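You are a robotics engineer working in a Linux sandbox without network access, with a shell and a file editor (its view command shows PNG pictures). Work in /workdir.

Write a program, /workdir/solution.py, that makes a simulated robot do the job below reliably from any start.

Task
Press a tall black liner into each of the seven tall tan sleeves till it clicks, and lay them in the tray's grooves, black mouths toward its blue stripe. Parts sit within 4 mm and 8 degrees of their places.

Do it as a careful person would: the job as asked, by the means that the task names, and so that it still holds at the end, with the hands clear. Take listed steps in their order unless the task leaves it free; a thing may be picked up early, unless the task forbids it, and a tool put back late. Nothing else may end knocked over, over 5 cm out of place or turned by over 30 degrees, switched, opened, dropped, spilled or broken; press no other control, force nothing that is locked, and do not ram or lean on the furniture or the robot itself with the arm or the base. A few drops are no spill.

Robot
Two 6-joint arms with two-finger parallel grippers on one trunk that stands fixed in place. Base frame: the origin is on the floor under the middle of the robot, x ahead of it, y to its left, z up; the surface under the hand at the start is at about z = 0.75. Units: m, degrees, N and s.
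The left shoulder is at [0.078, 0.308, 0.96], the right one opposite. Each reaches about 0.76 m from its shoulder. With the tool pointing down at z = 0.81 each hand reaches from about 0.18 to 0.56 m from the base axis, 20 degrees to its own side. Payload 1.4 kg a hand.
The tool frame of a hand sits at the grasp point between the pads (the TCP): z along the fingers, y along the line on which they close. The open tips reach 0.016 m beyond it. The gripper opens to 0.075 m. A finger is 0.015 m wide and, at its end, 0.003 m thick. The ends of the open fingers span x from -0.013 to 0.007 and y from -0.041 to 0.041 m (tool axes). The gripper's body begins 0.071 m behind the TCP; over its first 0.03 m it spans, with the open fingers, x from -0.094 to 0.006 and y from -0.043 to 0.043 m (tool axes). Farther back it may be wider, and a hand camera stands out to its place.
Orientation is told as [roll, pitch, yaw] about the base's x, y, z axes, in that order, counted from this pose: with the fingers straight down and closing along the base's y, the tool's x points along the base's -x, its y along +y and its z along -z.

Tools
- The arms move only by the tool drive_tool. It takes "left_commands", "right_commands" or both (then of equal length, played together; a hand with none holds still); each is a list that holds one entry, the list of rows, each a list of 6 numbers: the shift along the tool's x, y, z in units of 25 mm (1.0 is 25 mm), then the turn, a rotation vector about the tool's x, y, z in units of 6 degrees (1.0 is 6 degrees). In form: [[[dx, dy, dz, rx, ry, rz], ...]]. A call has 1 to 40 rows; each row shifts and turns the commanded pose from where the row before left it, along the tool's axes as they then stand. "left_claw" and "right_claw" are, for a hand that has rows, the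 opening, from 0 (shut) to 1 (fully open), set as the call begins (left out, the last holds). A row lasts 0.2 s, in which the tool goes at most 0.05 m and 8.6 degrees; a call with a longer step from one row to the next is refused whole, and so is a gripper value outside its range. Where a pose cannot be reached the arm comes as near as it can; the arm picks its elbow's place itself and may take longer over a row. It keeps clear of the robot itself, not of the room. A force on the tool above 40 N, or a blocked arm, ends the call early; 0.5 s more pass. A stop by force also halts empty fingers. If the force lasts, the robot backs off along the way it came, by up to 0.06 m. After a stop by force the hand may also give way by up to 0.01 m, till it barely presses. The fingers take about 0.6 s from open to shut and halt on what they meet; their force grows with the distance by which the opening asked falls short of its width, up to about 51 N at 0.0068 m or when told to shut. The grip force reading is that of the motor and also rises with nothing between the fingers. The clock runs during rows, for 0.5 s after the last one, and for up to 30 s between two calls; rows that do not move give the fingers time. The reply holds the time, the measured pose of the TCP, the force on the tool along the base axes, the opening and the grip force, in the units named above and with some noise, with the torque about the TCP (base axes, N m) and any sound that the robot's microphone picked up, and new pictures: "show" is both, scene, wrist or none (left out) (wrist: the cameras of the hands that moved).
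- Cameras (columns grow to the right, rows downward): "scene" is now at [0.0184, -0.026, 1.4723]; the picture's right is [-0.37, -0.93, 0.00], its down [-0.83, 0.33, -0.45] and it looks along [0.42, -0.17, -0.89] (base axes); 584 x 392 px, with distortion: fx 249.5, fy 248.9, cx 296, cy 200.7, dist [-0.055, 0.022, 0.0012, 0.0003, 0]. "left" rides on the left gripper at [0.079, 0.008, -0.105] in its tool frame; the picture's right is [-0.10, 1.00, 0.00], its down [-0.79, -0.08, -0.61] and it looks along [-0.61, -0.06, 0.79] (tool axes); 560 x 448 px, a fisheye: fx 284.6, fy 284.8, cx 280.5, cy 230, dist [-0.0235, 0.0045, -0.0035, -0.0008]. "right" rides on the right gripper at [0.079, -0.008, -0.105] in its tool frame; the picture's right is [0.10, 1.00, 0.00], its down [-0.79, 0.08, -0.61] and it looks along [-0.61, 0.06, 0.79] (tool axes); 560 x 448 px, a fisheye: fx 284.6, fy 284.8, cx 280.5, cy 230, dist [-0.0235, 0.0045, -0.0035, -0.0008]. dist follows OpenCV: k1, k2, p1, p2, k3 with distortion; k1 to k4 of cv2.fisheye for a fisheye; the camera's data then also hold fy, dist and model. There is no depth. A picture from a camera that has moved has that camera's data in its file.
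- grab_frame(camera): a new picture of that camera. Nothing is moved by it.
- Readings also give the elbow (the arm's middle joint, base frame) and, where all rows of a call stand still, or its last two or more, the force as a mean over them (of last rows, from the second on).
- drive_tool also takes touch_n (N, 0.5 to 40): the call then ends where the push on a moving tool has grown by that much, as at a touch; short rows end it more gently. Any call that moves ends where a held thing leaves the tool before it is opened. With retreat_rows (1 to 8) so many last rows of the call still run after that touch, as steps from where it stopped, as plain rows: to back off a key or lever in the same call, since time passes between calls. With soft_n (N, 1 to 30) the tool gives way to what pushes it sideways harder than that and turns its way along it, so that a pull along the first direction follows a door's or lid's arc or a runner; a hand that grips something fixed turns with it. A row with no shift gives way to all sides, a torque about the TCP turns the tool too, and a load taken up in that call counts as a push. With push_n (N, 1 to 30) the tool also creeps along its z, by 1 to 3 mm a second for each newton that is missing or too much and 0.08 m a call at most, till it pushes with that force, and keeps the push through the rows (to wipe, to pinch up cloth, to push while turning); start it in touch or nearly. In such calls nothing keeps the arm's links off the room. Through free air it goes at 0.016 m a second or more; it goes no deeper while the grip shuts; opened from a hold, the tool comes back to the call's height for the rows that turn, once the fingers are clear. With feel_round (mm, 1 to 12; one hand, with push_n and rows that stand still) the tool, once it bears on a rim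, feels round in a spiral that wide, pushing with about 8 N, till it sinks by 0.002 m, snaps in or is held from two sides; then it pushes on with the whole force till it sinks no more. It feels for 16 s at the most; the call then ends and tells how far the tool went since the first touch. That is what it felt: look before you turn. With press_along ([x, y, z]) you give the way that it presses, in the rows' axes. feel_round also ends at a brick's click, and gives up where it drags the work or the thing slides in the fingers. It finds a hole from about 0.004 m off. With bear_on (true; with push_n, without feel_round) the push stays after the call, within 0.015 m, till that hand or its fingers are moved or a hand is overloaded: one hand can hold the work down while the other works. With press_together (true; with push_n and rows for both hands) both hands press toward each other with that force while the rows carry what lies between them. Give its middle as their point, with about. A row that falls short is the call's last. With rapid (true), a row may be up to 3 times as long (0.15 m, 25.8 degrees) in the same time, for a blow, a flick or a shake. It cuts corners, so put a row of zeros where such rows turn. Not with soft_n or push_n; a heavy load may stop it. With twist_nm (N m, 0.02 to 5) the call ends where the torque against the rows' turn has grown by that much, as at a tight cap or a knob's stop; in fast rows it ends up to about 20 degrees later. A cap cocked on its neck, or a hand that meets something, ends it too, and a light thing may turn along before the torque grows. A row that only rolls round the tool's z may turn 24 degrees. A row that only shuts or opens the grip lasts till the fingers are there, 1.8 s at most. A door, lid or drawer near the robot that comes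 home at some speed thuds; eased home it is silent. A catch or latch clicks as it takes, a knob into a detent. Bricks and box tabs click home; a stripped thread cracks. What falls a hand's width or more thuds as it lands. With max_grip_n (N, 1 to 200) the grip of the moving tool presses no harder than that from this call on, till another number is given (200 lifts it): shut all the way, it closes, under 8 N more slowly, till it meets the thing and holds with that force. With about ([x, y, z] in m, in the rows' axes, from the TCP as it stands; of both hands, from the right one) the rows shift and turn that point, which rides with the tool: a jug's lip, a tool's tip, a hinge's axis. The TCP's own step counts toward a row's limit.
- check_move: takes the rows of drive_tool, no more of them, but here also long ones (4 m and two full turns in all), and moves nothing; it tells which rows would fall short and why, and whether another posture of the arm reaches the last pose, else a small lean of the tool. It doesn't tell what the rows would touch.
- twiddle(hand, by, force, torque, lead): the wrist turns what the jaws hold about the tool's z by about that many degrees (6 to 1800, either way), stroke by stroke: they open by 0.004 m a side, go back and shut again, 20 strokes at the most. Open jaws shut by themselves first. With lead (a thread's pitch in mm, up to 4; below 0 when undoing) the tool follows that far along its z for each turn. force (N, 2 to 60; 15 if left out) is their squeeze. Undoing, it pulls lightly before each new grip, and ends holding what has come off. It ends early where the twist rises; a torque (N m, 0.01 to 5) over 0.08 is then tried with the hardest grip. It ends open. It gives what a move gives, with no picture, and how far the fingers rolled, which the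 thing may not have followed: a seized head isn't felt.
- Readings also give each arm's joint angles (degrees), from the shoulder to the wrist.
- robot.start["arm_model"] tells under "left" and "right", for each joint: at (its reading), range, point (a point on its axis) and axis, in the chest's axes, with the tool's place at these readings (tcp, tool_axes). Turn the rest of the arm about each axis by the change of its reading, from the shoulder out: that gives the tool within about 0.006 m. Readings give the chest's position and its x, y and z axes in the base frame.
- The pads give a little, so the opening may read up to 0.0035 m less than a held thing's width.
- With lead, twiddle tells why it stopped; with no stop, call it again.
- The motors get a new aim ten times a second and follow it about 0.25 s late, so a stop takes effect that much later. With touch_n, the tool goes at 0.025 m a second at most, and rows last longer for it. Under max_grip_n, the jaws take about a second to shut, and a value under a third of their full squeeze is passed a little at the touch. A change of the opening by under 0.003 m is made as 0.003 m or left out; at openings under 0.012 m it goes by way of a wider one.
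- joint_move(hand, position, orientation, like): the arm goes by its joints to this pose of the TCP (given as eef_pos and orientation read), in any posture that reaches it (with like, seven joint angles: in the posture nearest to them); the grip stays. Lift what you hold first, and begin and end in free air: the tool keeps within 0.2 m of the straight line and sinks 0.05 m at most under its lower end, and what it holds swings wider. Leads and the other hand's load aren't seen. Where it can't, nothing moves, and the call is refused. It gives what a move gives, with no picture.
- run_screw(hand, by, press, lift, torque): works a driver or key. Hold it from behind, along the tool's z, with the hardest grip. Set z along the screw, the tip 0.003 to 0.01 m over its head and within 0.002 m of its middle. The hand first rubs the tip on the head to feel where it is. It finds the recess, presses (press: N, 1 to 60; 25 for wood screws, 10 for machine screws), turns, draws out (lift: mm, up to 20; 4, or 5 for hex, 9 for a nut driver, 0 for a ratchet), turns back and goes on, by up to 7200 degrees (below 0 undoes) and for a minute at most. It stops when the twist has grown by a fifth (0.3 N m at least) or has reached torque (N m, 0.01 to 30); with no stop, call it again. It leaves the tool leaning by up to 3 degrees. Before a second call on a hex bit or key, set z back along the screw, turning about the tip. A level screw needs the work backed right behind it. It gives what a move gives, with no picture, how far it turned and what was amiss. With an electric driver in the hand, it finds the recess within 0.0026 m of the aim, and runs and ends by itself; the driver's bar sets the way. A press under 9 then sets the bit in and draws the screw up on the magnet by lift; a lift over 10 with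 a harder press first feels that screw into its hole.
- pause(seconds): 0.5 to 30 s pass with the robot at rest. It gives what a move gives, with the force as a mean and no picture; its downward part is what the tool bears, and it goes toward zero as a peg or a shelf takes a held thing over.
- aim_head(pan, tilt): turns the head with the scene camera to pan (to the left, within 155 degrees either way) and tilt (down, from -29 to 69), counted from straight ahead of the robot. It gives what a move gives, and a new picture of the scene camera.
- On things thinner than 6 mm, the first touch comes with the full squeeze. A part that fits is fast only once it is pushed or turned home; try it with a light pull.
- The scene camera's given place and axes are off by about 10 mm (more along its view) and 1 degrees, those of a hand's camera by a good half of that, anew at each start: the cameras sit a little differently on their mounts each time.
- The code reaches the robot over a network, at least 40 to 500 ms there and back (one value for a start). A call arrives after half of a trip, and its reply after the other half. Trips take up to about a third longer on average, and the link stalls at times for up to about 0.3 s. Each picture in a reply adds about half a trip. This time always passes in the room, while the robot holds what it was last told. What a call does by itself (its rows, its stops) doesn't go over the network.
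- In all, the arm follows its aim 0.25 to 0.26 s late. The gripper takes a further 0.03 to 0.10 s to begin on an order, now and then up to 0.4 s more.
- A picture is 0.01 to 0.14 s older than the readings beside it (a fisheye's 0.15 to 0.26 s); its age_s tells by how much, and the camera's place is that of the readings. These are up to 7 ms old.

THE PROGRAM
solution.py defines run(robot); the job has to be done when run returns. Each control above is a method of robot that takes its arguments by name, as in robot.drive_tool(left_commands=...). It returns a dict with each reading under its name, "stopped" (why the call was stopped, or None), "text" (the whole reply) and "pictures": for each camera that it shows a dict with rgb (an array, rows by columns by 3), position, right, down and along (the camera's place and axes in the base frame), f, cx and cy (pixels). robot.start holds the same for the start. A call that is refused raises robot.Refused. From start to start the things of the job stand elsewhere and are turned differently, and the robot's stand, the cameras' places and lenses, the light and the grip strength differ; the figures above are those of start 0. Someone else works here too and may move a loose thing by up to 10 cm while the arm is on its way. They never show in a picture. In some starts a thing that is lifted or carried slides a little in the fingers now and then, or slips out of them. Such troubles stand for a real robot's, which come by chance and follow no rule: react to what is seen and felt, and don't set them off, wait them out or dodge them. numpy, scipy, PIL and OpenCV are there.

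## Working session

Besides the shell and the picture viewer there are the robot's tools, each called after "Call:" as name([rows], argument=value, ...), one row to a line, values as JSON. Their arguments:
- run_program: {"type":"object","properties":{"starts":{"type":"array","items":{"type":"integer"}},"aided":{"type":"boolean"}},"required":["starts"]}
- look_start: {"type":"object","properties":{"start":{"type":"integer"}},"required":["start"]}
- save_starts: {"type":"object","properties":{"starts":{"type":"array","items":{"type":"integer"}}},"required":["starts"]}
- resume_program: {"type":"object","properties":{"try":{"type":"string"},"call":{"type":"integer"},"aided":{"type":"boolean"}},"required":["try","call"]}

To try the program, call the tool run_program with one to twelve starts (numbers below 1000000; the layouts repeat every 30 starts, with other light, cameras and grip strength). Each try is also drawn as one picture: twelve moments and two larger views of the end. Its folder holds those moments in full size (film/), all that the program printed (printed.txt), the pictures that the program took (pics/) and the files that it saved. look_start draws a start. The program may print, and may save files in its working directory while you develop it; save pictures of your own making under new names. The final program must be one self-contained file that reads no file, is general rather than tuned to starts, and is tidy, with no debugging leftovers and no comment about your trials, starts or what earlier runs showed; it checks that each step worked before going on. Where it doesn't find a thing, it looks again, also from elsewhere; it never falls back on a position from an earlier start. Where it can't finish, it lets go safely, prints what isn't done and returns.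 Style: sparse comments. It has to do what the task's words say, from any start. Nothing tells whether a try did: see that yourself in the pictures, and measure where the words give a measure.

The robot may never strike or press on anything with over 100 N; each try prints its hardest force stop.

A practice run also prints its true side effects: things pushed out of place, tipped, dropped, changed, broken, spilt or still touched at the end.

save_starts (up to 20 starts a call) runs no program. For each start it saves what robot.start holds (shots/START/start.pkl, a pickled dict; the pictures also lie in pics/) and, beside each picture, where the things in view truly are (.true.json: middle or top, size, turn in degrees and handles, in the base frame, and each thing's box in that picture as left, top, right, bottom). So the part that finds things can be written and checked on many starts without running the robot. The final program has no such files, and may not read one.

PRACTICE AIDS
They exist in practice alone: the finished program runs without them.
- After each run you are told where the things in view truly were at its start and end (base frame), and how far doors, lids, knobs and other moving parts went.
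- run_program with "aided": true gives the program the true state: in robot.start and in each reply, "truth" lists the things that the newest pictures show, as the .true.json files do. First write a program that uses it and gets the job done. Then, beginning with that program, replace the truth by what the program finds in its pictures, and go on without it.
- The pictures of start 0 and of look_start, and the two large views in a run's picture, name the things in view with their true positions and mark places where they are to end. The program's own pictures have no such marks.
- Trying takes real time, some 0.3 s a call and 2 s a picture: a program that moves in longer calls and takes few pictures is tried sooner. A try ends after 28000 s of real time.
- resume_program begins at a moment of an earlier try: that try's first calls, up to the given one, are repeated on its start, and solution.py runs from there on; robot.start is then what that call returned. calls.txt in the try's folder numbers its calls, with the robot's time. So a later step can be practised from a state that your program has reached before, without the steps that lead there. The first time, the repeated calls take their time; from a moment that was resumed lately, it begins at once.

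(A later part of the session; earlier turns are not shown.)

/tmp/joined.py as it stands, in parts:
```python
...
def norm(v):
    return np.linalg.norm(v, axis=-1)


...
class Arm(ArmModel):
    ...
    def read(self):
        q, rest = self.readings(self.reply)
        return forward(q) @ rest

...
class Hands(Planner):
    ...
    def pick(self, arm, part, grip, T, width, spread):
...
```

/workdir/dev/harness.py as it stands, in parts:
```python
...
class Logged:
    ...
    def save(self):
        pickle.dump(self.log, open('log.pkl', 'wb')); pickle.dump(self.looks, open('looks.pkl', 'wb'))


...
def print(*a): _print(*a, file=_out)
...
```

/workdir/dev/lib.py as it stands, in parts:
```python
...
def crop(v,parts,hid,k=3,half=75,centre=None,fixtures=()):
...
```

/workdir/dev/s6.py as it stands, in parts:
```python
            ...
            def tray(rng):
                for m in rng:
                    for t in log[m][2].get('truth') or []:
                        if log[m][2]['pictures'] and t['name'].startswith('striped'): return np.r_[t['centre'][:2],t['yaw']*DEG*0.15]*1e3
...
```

View /workdir/view/a.png

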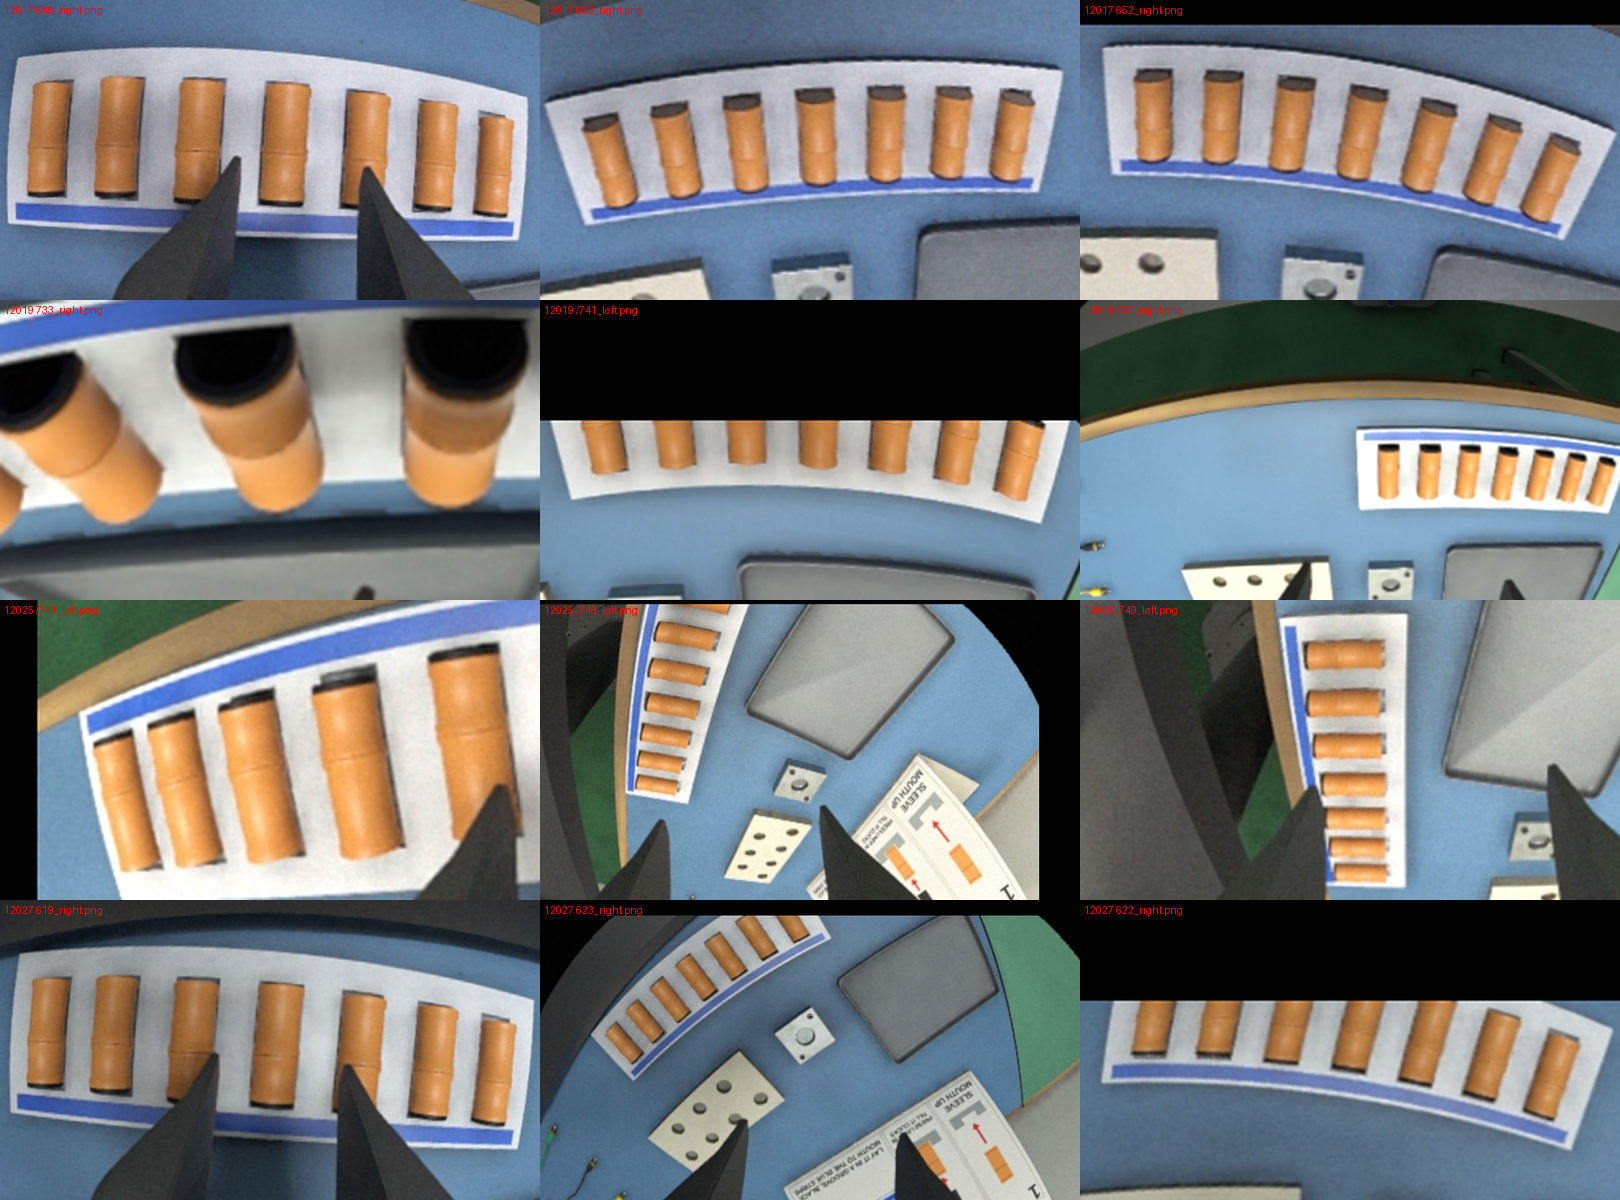

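```bash
cd /workdir && OMP_NUM_THREADS=1 python - <<'E'
import glob, json, numpy as np
from PIL import Image, ImageDraw
d='runs/055_start12025/pics'
fs=sorted(glob.glob(d+'/*.json'))
print(open(fs[-1]).read()[:600])
rows=[]
for f in fs:
    j=json.load(open(f)); p=np.array(j['position'])
    t=np.array([0.257,0.25,0.77]); r=t-p
    q=np.array([r@j['right'],r@j['down'],r@j['along']])
    if q[2]<=0: continue
    a=np.arctan2(np.hypot(q[0],q[1]),q[2]); uv=np.array([j['cx'],j['cy']])+j['f']*a*q[:2]/np.hypot(q[0],q[1])
    if 40<uv[0]<520 and 30<uv[1]<250 and p[0]<0.30: rows.append((f,uv,np.linalg.norm(r)))
print([(r[0][-14:],r[1].round(),round(r[2],2)) for r in rows[-12:]])
im=Image.new('RGB',(3*520,2*400))
for k,(f,uv,dist) in enumerate(rows[-6:]):
    w=130 if dist>0.2 else 200
    c=Image.open(f[:-4]+'png').crop((int(uv[0]-w),int(uv[1]-w/1.3),int(uv[0]+w),int(uv[1]+w/1.3))).resize((520,400),Image.LANCZOS)
    ImageDraw.Draw(c).text((4,4),f[-14:],fill='red'); im.paste(c,(520*(k%3),400*(k//3)))
im.save('view/a.png')
E
```

```text
{"position": [0.1977, -0.1818, 1.0377], "right": [-0.0473, 0.8485, -0.527], "down": [0.864, 0.2995, 0.4047], "along": [0.5013, -0.4362, -0.7473], "f": 284.6, "cx": 280.5, "cy": 230.0, "fy": 284.8, "dist": [-0.0235, 0.0045, -0.0035, -0.0008], "model": "fisheye", "age_s": 0.233}
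[('/410_left.json', array([408., 161.]), np.float64(0.16)), ('/418_left.json', array([388., 155.]), np.float64(0.19)), ('/518_left.json', array([452., 151.]), np.float64(0.2)), ('/519_left.json', array([474., 159.]), np.float64(0.18)), ('/525_left.json', array([452., 150.]), np.float64(0.21)), ('/623_left.json', array([508., 154.]), np.float64(0.23)), ('/631_left.json', array([501., 156.]), np.float64(0.23)), ('/734_left.json', array([317., 129.]), np.float64(0.17)), ('/735_left.json', array([318., 134.]), np.float64(0.15)), ('/741_left.json', array([312., 134.]), np.float64(0.18)), ('744_right.json', array([505.,  54.]), np.float64(0.57)), ('745_right.json', array([467., 101.]), np.float64(0.57))]
```

View /workdir/view/a.png

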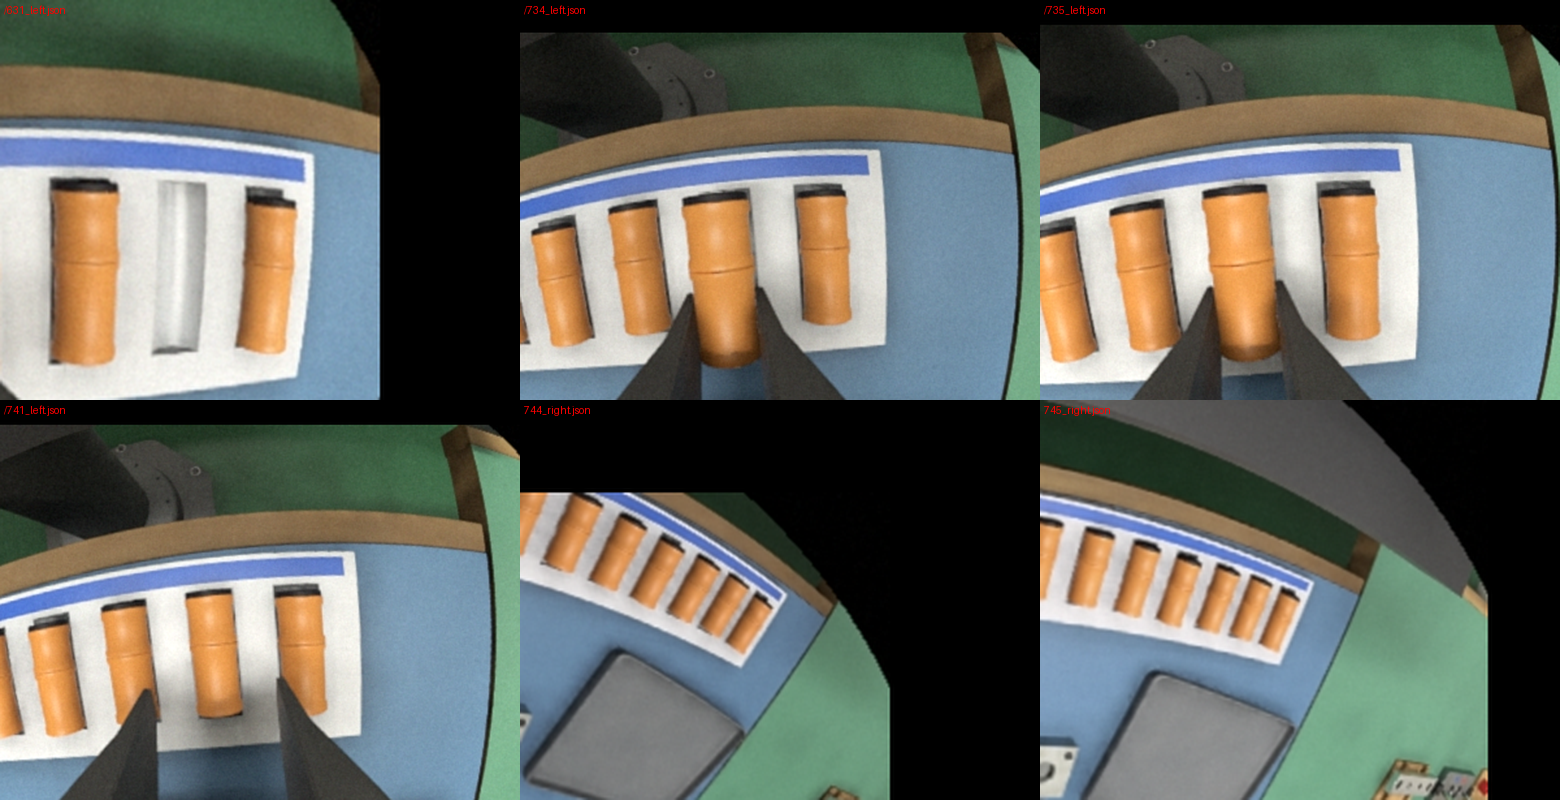

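```bash
cd /workdir && cat runs/055_start12012/printed.txt | cut -c1-300; cat > dev/tol.py <<'E'
import numpy as np
def check(name, tray, sl):
    x,y,t=tray; t=np.radians(t); ex=np.array([np.cos(t),np.sin(t)]); ey=np.array([-np.sin(t),np.cos(t)])
    s=np.array(sl,float); d=s[:,:2]/1000-np.array([x,y])/1000
    # the tray's printed turn is rounded to 1 degree: take the best one within that
    best=None
    for dt in np.radians(np.linspace(-.5,.5,11)):
        ex=np.array([np.cos(t+dt),np.sin(t+dt)]); ey=np.array([-np.sin(t+dt),np.cos(t+dt)])
        u,v=d@ex,d@ey; k=np.round(u/0.044); e=np.hypot(u-0.044*k,v)*1000
        if best is None or (e**2).sum()<(best[0]**2).sum(): best=e,k
    a=np.abs((s[:,2]-tray[2]+90)%180-90)
    print(name,'grooves',sorted(best[1].astype(int).tolist())==list(range(-3,4)),'worst mm %.1f'%best[0].max(),'worst deg',a.max())
E
cd dev && python - <<'E'
from tol import check
check(12000,(237,-132,-91),[(235,-220,89),(237,-176,89),(239,-45,-91),(239,-1,-91),(236,-132,-91),(238,-88,-91),(235,-264,-91)])
check(12002,(263,67,-95),[(267,110,-95),(252,-65,-95),(261,22,85),(255,-21,85),(275,198,85),(274,154,-95),(264,67,-95)])
check(12005,(275,22,-89),[(275,66,-89),(273,110,-89),(278,-110,-88),(275,22,91),(273,154,91),(275,-22,90),(277,-67,-89)])
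check(12007,(201,-27,-83),[(213,-114,-83),(206,-71,-83),(220,-157,-83),(191,61,-83),(201,-26,97),(187,105,-83),(197,18,-83)])
check(12010,(342,54,-86),[(349,-33,-86),(333,186,-86),(335,142,94),(338,99,94),(353,-78,94),(341,55,-85),(346,10,-86)])
check(12012,(341,-84,-92),[(338,-172,88),(336,-217,88),(345,4,82),(341,-84,-92),(347,48,88),(341,-129,88),(343,-40,-98)])
check(12015,(289,-85,-101),[(305,2,79),(298,-42,-101),(264,-215,79),(279,-129,79),(314,44,79),(288,-85,-101),(272,-171,79)])
check(12017,(290,22,88),[(292,110,88),(284,-110,-92),(285,-66,-92),(292,66,-92),(296,154,-92),(290,22,-92),(289,-22,88)])
check(12019,(358,85,-89),[(359,-47,-89),(358,41,-89),(359,85,91),(357,129,91),(356,173,91),(357,217,-89),(360,-3,-89)])
check(12022,(281,51,-81),[(295,-36,-81),(261,182,-81),(274,95,-81),(282,52,99),(302,-79,99),(289,9,99),(269,139,-82)])
check(12025,(284,139,-91),[(285,184,89),(287,139,89),(282,51,89),(281,8,89),(288,271,87),(285,227,-91),(284,95,-91)])
check(12027,(223,-97,85),[(214,-185,85),(227,-53,85),(235,34,85),(230,-10,-95),(211,-229,-95),(220,-140,85),(222,-97,85)])
E
```

```text
All 7 cases lie in their grooves.
12000 grooves True worst mm 1.1 worst deg 0.0
12002 grooves True worst mm 2.9 worst deg 0.0
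12005 grooves True worst mm 1.1 worst deg 1.0
12007 grooves True worst mm 2.9 worst deg 0.0
12010 grooves True worst mm 1.4 worst deg 1.0
12012 grooves True worst mm 2.0 worst deg 6.0
12015 grooves True worst mm 1.8 worst deg 0.0
12017 grooves True worst mm 1.8 worst deg 0.0
12019 grooves True worst mm 1.0 worst deg 0.0
12022 grooves True worst mm 1.9 worst deg 1.0
12025 grooves True worst mm 3.0 worst deg 2.0
12027 grooves True worst mm 1.3 worst deg 0.0
```

Call:
run_program(starts=[12031,12033,12034,12036,12038,12039,12041,12043,12044], aided=false)

```text
start 12031: the program ran to its end; ended at 1519 s after 684 calls; force stops 0; side effects: none; picture: runs/056_start12031/film.png
truly, at the start (base frame, m): striped grooved tray middle [0.284, -0.041, 0.756], turned -87.0 degrees; tall tan sleeve middle [0.496, 0.133, 0.783], turned -87.0 degrees; tall tan sleeve middle [0.502, 0.079, 0.783], turned -87.0 degrees; tall tan sleeve middle [0.5, 0.025, 0.783], turned -87.0 degrees; tall tan sleeve middle [0.506, -0.029, 0.783], turned -87.0 degrees; tall tan sleeve middle [0.428, -0.032, 0.783], turned -87.0 degrees; tall tan sleeve middle [0.425, 0.112, 0.766], turned -78.0 degrees; tall tan sleeve middle [0.428, 0.047, 0.766], turned -93.0 degrees; tall black liner middle [0.493, -0.476, 0.761], turned -33.0 degrees; tall black liner middle [0.523, -0.178, 0.761], turned 51.0 degrees; tall black liner middle [0.31, -0.458, 0.761], turned -110.0 degrees; tall black liner middle [0.54, -0.383, 0.761], turned 94.0 degrees; tall black liner middle [0.241, -0.256, 0.761], turned -6.0 degrees; tall black liner middle [0.381, -0.494, 0.761], turned 70.0 degrees; tall black liner middle [0.319, -0.322, 0.761], turned -105.0 degrees; liner rack middle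 [0.44, -0.325, 0.758], turned -90.0 degrees
truly, at the end (base frame, m): striped grooved tray middle [0.283, -0.045, 0.756], turned -87.0 degrees; tall tan sleeve middle [0.288, -0.132, 0.766], turned -87.0 degrees; tall tan sleeve middle [0.281, 0.0, 0.766], turned 93.0 degrees; tall tan sleeve middle [0.279, 0.043, 0.766], turned 93.0 degrees; tall tan sleeve middle [0.277, 0.088, 0.766], turned 93.0 degrees; tall tan sleeve middle [0.292, -0.176, 0.766], turned -87.0 degrees; tall tan sleeve middle [0.285, -0.088, 0.769], turned -87.0 degrees; tall tan sleeve middle [0.283, -0.044, 0.766], turned -87.0 degrees; tall black liner middle [0.273, 0.087, 0.766], turned -87.0 degrees; tall black liner middle [0.288, -0.176, 0.766], turned -87.0 degrees; tall black liner middle [0.281, -0.088, 0.77], turned 69.0 degrees; tall black liner middle [0.278, -0.045, 0.766], turned -87.0 degrees; tall black liner middle [0.276, 0.0, 0.766], turned 93.0 degrees; tall black liner middle [0.283, -0.132, 0.766], turned 93.0 degrees; green hose plug middle [0.235, -0.574, 0.756], turned -178.0 degrees; liner rack middle [0.44, -0.325, 0.758], turned -90.0 degrees
the sleeve slid in the fingers
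the sleeve slid in the fingers
the liner slid in the fingers
All 7 cases lie in their grooves.

start 12033: the program ran to its end; ended at 1330 s after 618 calls; force stops 0; side effects: none; picture: runs/056_start12033/film.png
truly, at the start (base frame, m): striped grooved tray middle [0.335, -0.14, 0.756], turned -90.0 degrees; tall tan sleeve middle [0.545, 0.114, 0.783], turned -87.0 degrees; tall tan sleeve middle [0.551, 0.06, 0.783], turned -87.0 degrees; tall tan sleeve middle [0.55, 0.006, 0.783], turned -87.0 degrees; tall tan sleeve middle [0.556, -0.048, 0.783], turned -87.0 degrees; tall tan sleeve middle [0.478, -0.051, 0.783], turned -87.0 degrees; tall tan sleeve middle [0.474, 0.092, 0.766], turned -78.0 degrees; tall tan sleeve middle [0.478, 0.028, 0.766], turned -93.0 degrees; tall black liner middle [0.281, -0.441, 0.761], turned 24.0 degrees; tall black liner middle [0.372, -0.408, 0.761], turned -26.0 degrees; tall black liner middle [0.657, -0.303, 0.761], turned -40.0 degrees; tall black liner middle [0.414, -0.245, 0.761], turned -114.0 degrees; tall black liner middle [0.562, -0.185, 0.761], turned 13.0 degrees; tall black liner middle [0.594, -0.405, 0.761], turned -78.0 degrees; tall black liner middle [0.249, -0.191, 0.76], turned 134.0 degrees; silver punch plate middle [0.47, 0.572, 0.772], turned -90.0 degrees
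truly, at the end (base frame, m): striped grooved tray middle [0.334, -0.142, 0.756], turned -90.0 degrees; tall tan sleeve middle [0.334, -0.099, 0.766], turned 90.0 degrees; tall tan sleeve middle [0.333, -0.054, 0.766], turned 90.0 degrees; tall tan sleeve middle [0.333, -0.143, 0.766], turned 90.0 degrees; tall tan sleeve middle [0.335, -0.187, 0.766], turned 90.0 degrees; tall tan sleeve middle [0.333, -0.275, 0.766], turned 90.0 degrees; tall tan sleeve middle [0.334, -0.011, 0.766], turned -90.0 degrees; tall tan sleeve middle [0.336, -0.231, 0.766], turned -90.0 degrees; tall black liner middle [0.331, -0.231, 0.766], turned 90.0 degrees; tall black liner middle [0.329, -0.275, 0.766], turned 90.0 degrees; tall black liner middle [0.33, -0.011, 0.766], turned 90.0 degrees; tall black liner middle [0.329, -0.099, 0.766], turned 90.0 degrees; tall black liner middle [0.33, -0.187, 0.766], turned 90.0 degrees; tall black liner middle [0.328, -0.143, 0.766], turned 90.0 degrees; tall black liner middle [0.329, -0.054, 0.766], turned 90.0 degrees; green hose plug middle [0.285, -0.574, 0.756], turned -178.0 degrees
All 7 cases lie in their grooves.

start 12034: the program ran to its end; ended at 1387 s after 568 calls; force stops 0; side effects: none; picture: runs/056_start12034/film.png
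truly, at the start (base frame, m): striped grooved tray middle [0.258, 0.014, 0.756], turned 104.0 degrees; tall tan sleeve middle [0.501, 0.286, 0.783], turned -90.0 degrees; tall tan sleeve middle [0.504, 0.232, 0.783], turned -90.0 degrees; tall tan sleeve middle [0.5, 0.178, 0.783], turned -90.0 degrees; tall tan sleeve middle [0.503, 0.124, 0.783], turned -90.0 degrees; tall tan sleeve middle [0.425, 0.125, 0.783], turned -90.0 degrees; tall tan sleeve middle [0.429, 0.268, 0.766], turned -81.0 degrees; tall tan sleeve middle [0.429, 0.204, 0.766], turned -96.0 degrees; tall black liner middle [0.542, -0.048, 0.761], turned 94.0 degrees; tall black liner middle [0.581, 0.147, 0.761], turned -68.0 degrees; tall black liner middle [0.402, -0.358, 0.761], turned -68.0 degrees; tall black liner middle [0.548, -0.155, 0.761], turned 83.0 degrees; tall black liner middle [0.459, -0.053, 0.761], turned 12.0 degrees; tall black liner middle [0.58, -0.256, 0.761], turned -173.0 degrees; tall black liner middle [0.582, -0.324, 0.761], turned 83.0 degrees; black hose plug middle [0.338, -0.424, 0.756], turned -178.0 degrees
truly, at the end (base frame, m): striped grooved tray middle [0.258, 0.013, 0.756], turned 104.0 degrees; tall tan sleeve middle [0.248, 0.057, 0.766], turned 104.0 degrees; tall tan sleeve middle [0.236, 0.099, 0.766], turned 104.0 degrees; tall tan sleeve middle [0.256, 0.014, 0.766], turned 104.0 degrees; tall tan sleeve middle [0.267, -0.03, 0.766], turned -76.0 degrees; tall tan sleeve middle [0.226, 0.142, 0.766], turned -76.0 degrees; tall tan sleeve middle [0.278, -0.073, 0.766], turned 104.0 degrees; tall tan sleeve middle [0.29, -0.114, 0.766], turned -76.0 degrees; tall black liner middle [0.261, 0.015, 0.766], turned 104.0 degrees; tall black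 liner middle [0.231, 0.143, 0.766], turned 104.0 degrees; tall black liner middle [0.295, -0.113, 0.766], turned -76.0 degrees; tall black liner middle [0.272, -0.029, 0.766], turned 104.0 degrees; tall black liner middle [0.282, -0.071, 0.766], turned 102.0 degrees; green hose plug middle [0.235, -0.424, 0.756], turned -178.0 degrees; black hose plug middle [0.338, -0.424, 0.756], turned -178.0 degrees; yellow hose plug middle [0.428, -0.459, 0.756], turned -178.0 degrees
All 7 cases lie in their grooves.

start 12036: the program ran to its end; ended at 1628 s after 686 calls; force stops 0; side effects: none; picture: runs/056_start12036/film.png
truly, at the start (base frame, m): striped grooved tray middle [0.347, 0.013, 0.756], turned -86.0 degrees; tall tan sleeve middle [0.609, 0.286, 0.783], turned -94.0 degrees; tall tan sleeve middle [0.608, 0.231, 0.783], turned -94.0 degrees; tall tan sleeve middle [0.601, 0.178, 0.783], turned -94.0 degrees; tall tan sleeve middle [0.6, 0.124, 0.783], turned -94.0 degrees; tall tan sleeve middle [0.522, 0.13, 0.783], turned -94.0 degrees; tall tan sleeve middle [0.536, 0.273, 0.766], turned -85.0 degrees; tall tan sleeve middle [0.532, 0.208, 0.766], turned -100.0 degrees; tall black liner middle [0.353, -0.202, 0.761], turned 74.0 degrees; tall black liner middle [0.534, -0.341, 0.761], turned -161.0 degrees; tall black liner middle [0.451, -0.11, 0.761], turned 81.0 degrees; tall black liner middle [0.65, -0.007, 0.761], turned -166.0 degrees; tall black liner middle [0.445, 0.001, 0.761], turned -92.0 degrees; tall black liner middle [0.426, -0.192, 0.761], turned -174.0 degrees; tall black liner middle [0.651, -0.141, 0.761], turned 76.0 degrees; liner rack middle [0.54, -0.175, 0.758], turned -90.0 degrees
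truly, at the end (base frame, m): striped grooved tray middle [0.347, 0.013, 0.756], turned -86.0 degrees; tall tan sleeve middle [0.357, -0.118, 0.766], turned 94.0 degrees; tall tan sleeve middle [0.353, -0.075, 0.766], turned -86.0 degrees; tall tan sleeve middle [0.35, -0.03, 0.766], turned 94.0 degrees; tall tan sleeve middle [0.34, 0.101, 0.766], turned -86.0 degrees; tall tan sleeve middle [0.348, 0.013, 0.766], turned -86.0 degrees; tall tan sleeve middle [0.345, 0.057, 0.766], turned -86.0 degrees; tall tan sleeve middle [0.337, 0.144, 0.766], turned -86.0 degrees; tall black liner middle [0.348, -0.076, 0.766], turned -86.0 degrees; tall black liner middle [0.352, -0.119, 0.766], turned 94.0 degrees; tall black liner middle [0.343, 0.012, 0.766], turned 94.0 degrees; tall black liner middle [0.345, -0.031, 0.766], turned -86.0 degrees; tall black liner middle [0.341, 0.056, 0.766], turned -86.0 degrees; green hose plug middle [0.335, -0.424, 0.756], turned -178.0 degrees; black hose plug middle [0.438, -0.424, 0.756], turned -178.0 degrees; yellow hose plug middle [0.528, -0.459, 0.756], turned -178.0 degrees
the sleeve slid in the fingers
All 7 cases lie in their grooves.

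start 12038: the program ran to its end; ended at 1683 s after 720 calls; force stops 0; side effects: none; picture: runs/056_start12038/film.png
truly, at the start (base frame, m): striped grooved tray middle [0.249, -0.072, 0.756], turned -86.0 degrees; tall tan sleeve middle [0.499, 0.232, 0.783], turned -85.0 degrees; tall tan sleeve middle [0.507, 0.178, 0.783], turned -85.0 degrees; tall tan sleeve middle [0.508, 0.124, 0.783], turned -85.0 degrees; tall tan sleeve middle [0.516, 0.071, 0.783], turned -85.0 degrees; tall tan sleeve middle [0.438, 0.065, 0.783], turned -85.0 degrees; tall tan sleeve middle [0.43, 0.208, 0.766], turned -76.0 degrees; tall tan sleeve middle [0.435, 0.144, 0.766], turned -91.0 degrees; tall black liner middle [0.37, -0.068, 0.76], turned 100.0 degrees; tall black liner middle [0.535, -0.097, 0.761], turned -151.0 degrees; tall black liner middle [0.498, -0.027, 0.761], turned 72.0 degrees; tall black liner middle [0.318, -0.399, 0.761], turned -104.0 degrees; tall black liner middle [0.281, -0.324, 0.761], turned -85.0 degrees; tall black liner middle [0.53, -0.298, 0.761], turned 61.0 degrees; tall black liner middle [0.345, -0.145, 0.761], turned -101.0 degrees; liner rack middle [0.44, -0.225, 0.758], turned -90.0 degrees
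truly, at the end (base frame, m): striped grooved tray middle [0.248, -0.074, 0.756], turned -86.0 degrees; tall tan sleeve middle [0.252, -0.118, 0.766], turned -86.0 degrees; tall tan sleeve middle [0.244, -0.03, 0.766], turned -86.0 degrees; tall tan sleeve middle [0.256, -0.161, 0.766], turned -86.0 degrees; tall tan sleeve middle [0.238, 0.058, 0.766], turned 94.0 degrees; tall tan sleeve middle [0.26, -0.205, 0.766], turned -86.0 degrees; tall tan sleeve middle [0.249, -0.074, 0.766], turned -86.0 degrees; tall tan sleeve middle [0.242, 0.014, 0.766], turned -86.0 degrees; tall black liner middle [0.248, -0.118, 0.766], turned -86.0 degrees; tall black liner middle [0.244, -0.074, 0.766], turned 94.0 degrees; tall black liner middle [0.234, 0.058, 0.766], turned 94.0 degrees; tall black liner middle [0.255, -0.206, 0.766], turned 94.0 degrees; tall black liner middle [0.24, -0.03, 0.766], turned 94.0 degrees; tall black liner middle [0.251, -0.161, 0.766], turned 94.0 degrees; tall black liner middle [0.238, 0.013, 0.766], turned -86.0 degrees; green hose plug middle [0.235, -0.474, 0.756], turned -178.0 degrees
the liner slid in the fingers
the case slid in the fingers
the case slid in the fingers
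All 7 cases lie in their grooves.

start 12039: the program ran to its end; ended at 1696 s after 707 calls; force stops 0; side effects: none; picture: runs/056_start12039/film.png
truly, at the start (base frame, m): striped grooved tray middle [0.335, -0.14, 0.756], turned -90.0 degrees; tall tan sleeve middle [0.549, 0.144, 0.783], turned -90.0 degrees; tall tan sleeve middle [0.552, 0.09, 0.783], turned -90.0 degrees; tall tan sleeve middle [0.549, 0.036, 0.783], turned -90.0 degrees; tall tan sleeve middle [0.552, -0.018, 0.783], turned -90.0 degrees; tall tan sleeve middle [0.474, -0.017, 0.783], turned -90.0 degrees; tall tan sleeve middle [0.478, 0.126, 0.766], turned -81.0 degrees; tall tan sleeve middle [0.478, 0.062, 0.766], turned -96.0 degrees; tall black liner middle [0.582, -0.261, 0.761], turned -104.0 degrees; tall black liner middle [0.246, -0.17, 0.761], turned -36.0 degrees; tall black liner middle [0.517, -0.483, 0.761], turned -21.0 degrees; tall black liner middle [0.445, -0.191, 0.761], turned 0.0 degrees; tall black liner middle [0.603, -0.104, 0.761], turned 114.0 degrees; tall black liner middle [0.538, -0.125, 0.761], turned -92.0 degrees; tall black liner middle [0.385, -0.352, 0.761], turned 0.0 degrees; liner rack middle [0.49, -0.325, 0.758], turned -90.0 degrees
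truly, at the end (base frame, m): striped grooved tray middle [0.333, -0.147, 0.756], turned -90.0 degrees; tall tan sleeve middle [0.334, -0.059, 0.766], turned 88.0 degrees; tall tan sleeve middle [0.334, -0.015, 0.766], turned 90.0 degrees; tall tan sleeve middle [0.335, -0.103, 0.766], turned -90.0 degrees; tall tan sleeve middle [0.334, -0.19, 0.766], turned -90.0 degrees; tall tan sleeve middle [0.333, -0.279, 0.766], turned 90.0 degrees; tall tan sleeve middle [0.335, -0.147, 0.766], turned -90.0 degrees; tall tan sleeve middle [0.334, -0.235, 0.766], turned 90.0 degrees; tall black liner middle [0.329, -0.235, 0.766], turned -90.0 degrees; tall black liner middle [0.329, -0.015, 0.766], turned 90.0 degrees; tall black liner middle [0.328, -0.279, 0.766], turned 90.0 degrees; tall black liner middle [0.33, -0.103, 0.766], turned 90.0 degrees; tall black liner middle [0.33, -0.059, 0.766], turned 90.0 degrees; tall black liner middle [0.33, -0.147, 0.766], turned 90.0 degrees; tall black liner middle [0.33, -0.19, 0.766], turned 90.0 degrees; green hose plug middle [0.285, -0.574, 0.756], turned -178.0 degrees
the liner slid in the fingers
All 7 cases lie in their grooves.

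start 12041: the program ran to its end; ended at 1461 s after 635 calls; force stops 0; side effects: none; picture: runs/056_start12041/film.png
truly, at the start (base frame, m): striped grooved tray middle [0.256, 0.001, 0.756], turned 79.0 degrees; tall tan sleeve middle [0.508, 0.243, 0.783], turned -88.0 degrees; tall tan sleeve middle [0.512, 0.189, 0.783], turned -88.0 degrees; tall tan sleeve middle [0.51, 0.135, 0.783], turned -88.0 degrees; tall tan sleeve middle [0.515, 0.081, 0.783], turned -88.0 degrees; tall tan sleeve middle [0.437, 0.08, 0.783], turned -88.0 degrees; tall tan sleeve middle [0.437, 0.223, 0.766], turned -79.0 degrees; tall tan sleeve middle [0.439, 0.159, 0.766], turned -94.0 degrees; tall black liner middle [0.524, -0.01, 0.761], turned -157.0 degrees; tall black liner middle [0.299, -0.324, 0.761], turned -180.0 degrees; tall black liner middle [0.421, 0.015, 0.761], turned 159.0 degrees; tall black liner middle [0.446, -0.369, 0.761], turned -157.0 degrees; tall black liner middle [0.537, -0.173, 0.761], turned -120.0 degrees; tall black liner middle [0.372, -0.048, 0.761], turned 110.0 degrees; tall black liner middle [0.236, -0.255, 0.761], turned -146.0 degrees; liner rack middle [0.44, -0.225, 0.758], turned -90.0 degrees
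truly, at the end (base frame, m): striped grooved tray middle [0.255, -0.002, 0.756], turned 79.0 degrees; tall tan sleeve middle [0.271, 0.084, 0.766], turned 79.0 degrees; tall tan sleeve middle [0.28, 0.127, 0.766], turned 79.0 degrees; tall tan sleeve middle [0.262, 0.041, 0.766], turned 79.0 degrees; tall tan sleeve middle [0.253, -0.003, 0.766], turned -101.0 degrees; tall tan sleeve middle [0.229, -0.132, 0.766], turned -101.0 degrees; tall tan sleeve middle [0.246, -0.046, 0.766], turned 79.0 degrees; tall tan sleeve middle [0.238, -0.088, 0.766], turned 79.0 degrees; tall black liner middle [0.258, -0.003, 0.766], turned -101.0 degrees; tall black liner middle [0.276, 0.083, 0.766], turned -101.0 degrees; tall black liner middle [0.251, -0.047, 0.766], turned -101.0 degrees; tall black liner middle [0.285, 0.126, 0.766], turned 79.0 degrees; tall black liner middle [0.267, 0.04, 0.766], turned -101.0 degrees; tall black liner middle [0.233, -0.133, 0.766], turned -101.0 degrees; tall black liner middle [0.242, -0.089, 0.766], turned -101.0 degrees; green hose plug middle [0.235, -0.474, 0.756], turned -178.0 degrees
the liner is not where it was; looking again
the liner did not stay where it was put; looking again
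All 7 cases lie in their grooves.

start 12043: the program ran to its end; ended at 1589 s after 687 calls; force stops 0; side effects: none; picture: runs/056_start12043/film.png
truly, at the start (base frame, m): striped grooved tray middle [0.362, -0.037, 0.756], turned 92.0 degrees; tall tan sleeve middle [0.582, 0.18, 0.783], turned -93.0 degrees; tall tan sleeve middle [0.582, 0.126, 0.783], turned -93.0 degrees; tall tan sleeve middle [0.575, 0.073, 0.783], turned -93.0 degrees; tall tan sleeve middle [0.575, 0.019, 0.783], turned -93.0 degrees; tall tan sleeve middle [0.498, 0.024, 0.783], turned -93.0 degrees; tall tan sleeve middle [0.51, 0.167, 0.766], turned -84.0 degrees; tall tan sleeve middle [0.506, 0.103, 0.766], turned -99.0 degrees; tall black liner middle [0.639, -0.378, 0.761], turned 174.0 degrees; tall black liner middle [0.431, -0.39, 0.761], turned 0.0 degrees; tall black liner middle [0.461, -0.467, 0.761], turned -162.0 degrees; tall black liner middle [0.661, -0.086, 0.761], turned -20.0 degrees; tall black liner middle [0.478, -0.195, 0.76], turned -13.0 degrees; tall black liner middle [0.667, -0.242, 0.761], turned -80.0 degrees; tall black liner middle [0.391, -0.292, 0.761], turned 14.0 degrees; silver punch plate middle [0.52, 0.622, 0.772], turned -90.0 degrees
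truly, at the end (base frame, m): striped grooved tray middle [0.36, -0.045, 0.756], turned 92.0 degrees; tall tan sleeve middle [0.36, -0.045, 0.766], turned -88.0 degrees; tall tan sleeve middle [0.359, -0.001, 0.766], turned 92.0 degrees; tall tan sleeve middle [0.361, -0.09, 0.766], turned -88.0 degrees; tall tan sleeve middle [0.363, -0.134, 0.766], turned -88.0 degrees; tall tan sleeve middle [0.354, 0.086, 0.766], turned -88.0 degrees; tall tan sleeve middle [0.365, -0.177, 0.766], turned 91.0 degrees; tall tan sleeve middle [0.356, 0.042, 0.766], turned 92.0 degrees; tall black liner middle [0.368, -0.133, 0.766], turned 92.0 degrees; tall black liner middle [0.361, 0.042, 0.766], turned -88.0 degrees; tall black liner middle [0.365, -0.09, 0.766], turned 92.0 degrees; tall black liner middle [0.364, -0.001, 0.766], turned 92.0 degrees; tall black liner middle [0.365, -0.045, 0.766], turned -88.0 degrees; tall black liner middle [0.359, 0.086, 0.766], turned -88.0 degrees; green hose plug middle [0.335, -0.524, 0.756], turned -178.0 degrees; black hose plug middle [0.438, -0.524, 0.756], turned -178.0 degrees
something on the table has been moved; looking again
the liner did not stay where it was put; looking again
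the right arm was stopped: stopped in row 2 (right hand): the held thing left the tool; the commanded pose is now the measured one; looking again
something on the table has been moved; looking again
the sleeve slid in the fingers
something on the table has been moved; looking again
All 7 cases lie in their grooves.

start 12044: the program ran to its end; ended at 1534 s after 564 calls; force stops 0; side effects: none; picture: runs/056_start12044/film.png
truly, at the start (base frame, m): striped grooved tray middle [0.303, 0.027, 0.756], turned 106.0 degrees; tall tan sleeve middle [0.562, 0.217, 0.783], turned -85.0 degrees; tall tan sleeve middle [0.569, 0.164, 0.783], turned -85.0 degrees; tall tan sleeve middle [0.57, 0.11, 0.783], turned -85.0 degrees; tall tan sleeve middle [0.577, 0.056, 0.783], turned -85.0 degrees; tall tan sleeve middle [0.499, 0.051, 0.783], turned -85.0 degrees; tall tan sleeve middle [0.492, 0.194, 0.766], turned -76.0 degrees; tall tan sleeve middle [0.497, 0.13, 0.766], turned -91.0 degrees; tall black liner middle [0.361, -0.312, 0.761], turned -87.0 degrees; tall black liner middle [0.544, -0.066, 0.761], turned 76.0 degrees; tall black liner middle [0.567, -0.185, 0.777], turned -166.0 degrees; tall black liner middle [0.456, -0.433, 0.761], turned 146.0 degrees; tall black liner middle [0.604, -0.254, 0.761], turned 4.0 degrees; tall black liner middle [0.609, -0.09, 0.761], turned -93.0 degrees; tall black liner middle [0.293, -0.276, 0.761], turned -56.0 degrees; green hose plug middle [0.285, -0.474, 0.756], turned -178.0 degrees
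truly, at the end (base frame, m): striped grooved tray middle [0.302, 0.028, 0.756], turned 106.0 degrees; tall tan sleeve middle [0.278, 0.112, 0.766], turned 106.0 degrees; tall tan sleeve middle [0.288, 0.07, 0.766], turned 106.0 degrees; tall tan sleeve middle [0.302, 0.027, 0.766], turned 106.0 degrees; tall tan sleeve middle [0.314, -0.014, 0.766], turned 106.0 degrees; tall tan sleeve middle [0.264, 0.154, 0.766], turned -74.0 degrees; tall tan sleeve middle [0.325, -0.057, 0.766], turned 106.0 degrees; tall tan sleeve middle [0.337, -0.1, 0.766], turned 106.0 degrees; tall black liner middle [0.306, 0.029, 0.766], turned -74.0 degrees; tall black liner middle [0.293, 0.071, 0.766], turned -74.0 degrees; tall black liner middle [0.342, -0.098, 0.766], turned -74.0 degrees; tall black liner middle [0.318, -0.013, 0.766], turned 106.0 degrees; tall black liner middle [0.269, 0.155, 0.766], turned -74.0 degrees; tall black liner middle [0.329, -0.055, 0.766], turned 106.0 degrees; green hose plug middle [0.285, -0.474, 0.756], turned -178.0 degrees; black hose plug middle [0.388, -0.474, 0.756], turned -178.0 degrees
All 7 cases lie in their grooves.
```

```bash
cd /workdir && cat > dev/spot.py <<'E'
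import glob, json, sys, numpy as np
from PIL import Image, ImageDraw
def spot(d,t,pick=None,w0=22,n=12,cols=4,size=(400,300),out='/workdir/view/a.png',far=0.45):
    rows=[]
    for f in sorted(glob.glob(d+'/pics/*.json')):
        j=json.load(open(f)); p=np.array(j['position']); r=np.array(t)-p
        if j.get('model')!='fisheye': continue
        q=np.array([r@j['right'],r@j['down'],r@j['along']])
        if q[2]<=0: continue
        a=np.arctan2(np.hypot(q[0],q[1]),q[2]); uv=np.array([j['cx'],j['cy']])+j['f']*a*q[:2]/np.hypot(q[0],q[1])
        if 30<uv[0]<530 and 20<uv[1]<280 and np.linalg.norm(r)<far: rows.append((f,uv,np.linalg.norm(r)))
    print([r[0].split('/')[-1][:5] for r in rows])
    rows=[r for r in rows if pick is None or pick(int(r[0].split('/')[-1][:3]))][-n:]
    im=Image.new('RGB',(cols*size[0],-(-len(rows)//cols)*size[1]))
    for k,(f,uv,dist) in enumerate(rows):
        w=w0/dist; h=w*size[1]/size[0]
        c=Image.open(f[:-4]+'png').crop((int(uv[0]-w),int(uv[1]-h),int(uv[0]+w),int(uv[1]+h))).resize(size,Image.LANCZOS)
        ImageDraw.Draw(c).text((4,4),f[-14:],fill='red'); im.paste(c,(size[0]*(k%cols),size[1]*(k//cols)))
    im.save(out)
E
cd dev && python -c "
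from spot import *
spot('/workdir/runs/056_start12031',[0.285,-0.088,0.77],n=12)"
```

```text
['000_r', '002_r', '003_r', '005_r', '009_r', '020_l', '024_l', '027_l', '029_l', '077_r', '119_r', '121_r', '127_r', '128_r', '135_r', '170_r', '211_l', '212_l', '218_l', '221_r', '229_r', '273_r', '313_l', '315_l', '321_l', '362_r', '396_l', '407_l', '408_l', '414_l', '475_r', '510_r', '511_r', '517_r', '519_l', '528_l', '529_l', '530_l', '540_l', '563_r', '574_l', '580_l', '600_r', '601_r', '607_r', '616_l', '618_l', '628_l', '630_r', '636_r', '685_r', '725_r', '727_r', '733_r', '735_r', '737_r', '740_l', '741_l']
```

View /workdir/view/a.png

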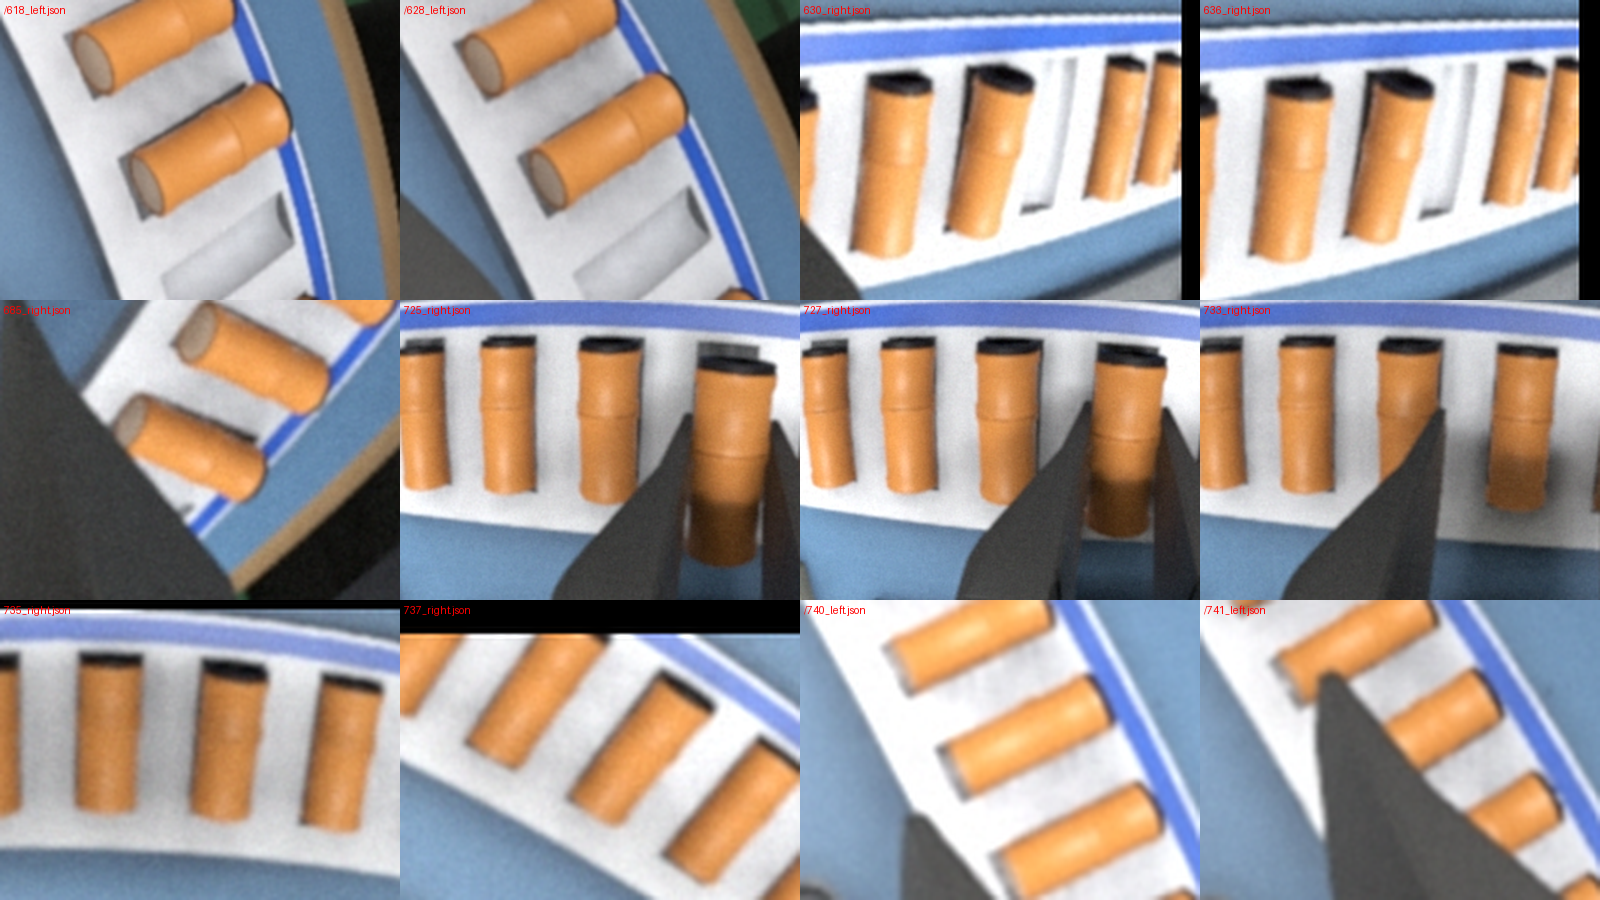

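```bash
cd /workdir && cat mk.sh; ls dev src/.. | head -120 | tr '\n' ' '; echo; wc -l dev/x1*.py src/x* 2>/dev/null; cd dev && python -c "
from spot import *
spot('/workdir/runs/056_start12031',[0.285,-0.088,0.77],pick=lambda n:500<n<612,n=12)" >/dev/null
```

```text
#!/bin/sh
cd /workdir; cat src/m*.py dev/harness.py dev/notes.py dev/common.py dev/$1.py > solution.py
echo "RESUME, UNSURE = ('$2', ${3:-0}, ${4:-0}), ${5:-0}" >> solution.py
python -m py_compile solution.py
dev: _e.py _t.py a1.py a10.py a11.py a12.py a13.py a2.py a3.py a4.py a5.py a6.py a7.py a8.py a9.py b1.py b2.py b3.py b4.py b5.py b6.py b7.py base.py c1.py cal30.pkl cam.py common.py crop.py e1.py e2.py e3.py e4.py e5.py ends.py ends2.py g1.py g2.py h1.py h2.py h3.py h4.py h5.py harness.py k1.py k2.py k3.py k4.py k5.py k6.py kin.py l1.py l2.py lib.py lim.pkl m1.py n1.py notes.py p1.py pic.py q1.py q10.py q11.py q2.py q3.py q4.py q5.py q6.py q7.py q8.py q9.py r1.py r2.py r3.py r4.py rec.py s1.py s2.py s3.py s4.py s5.py s6.py s7.py s8.py sheet.py spot.py stiff.py sub.py sumup.sh t1.py t10.py t11.py t12.py t13.py t14.py t15.py t2.py t3.py t4.py t5.py t6.py t7.py t8.py t9.py tol.py u1.py u2.py u3.py u4.py u5.py u6.py u7.py u8.py u9.py v1.py v2.py v3.py v4.py v5.py x1.py 
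   27 dev/x1.py
   42 dev/x10.py
   28 dev/x11.py
  104 dev/x12.py
   23 dev/x13.py
  224 total
```

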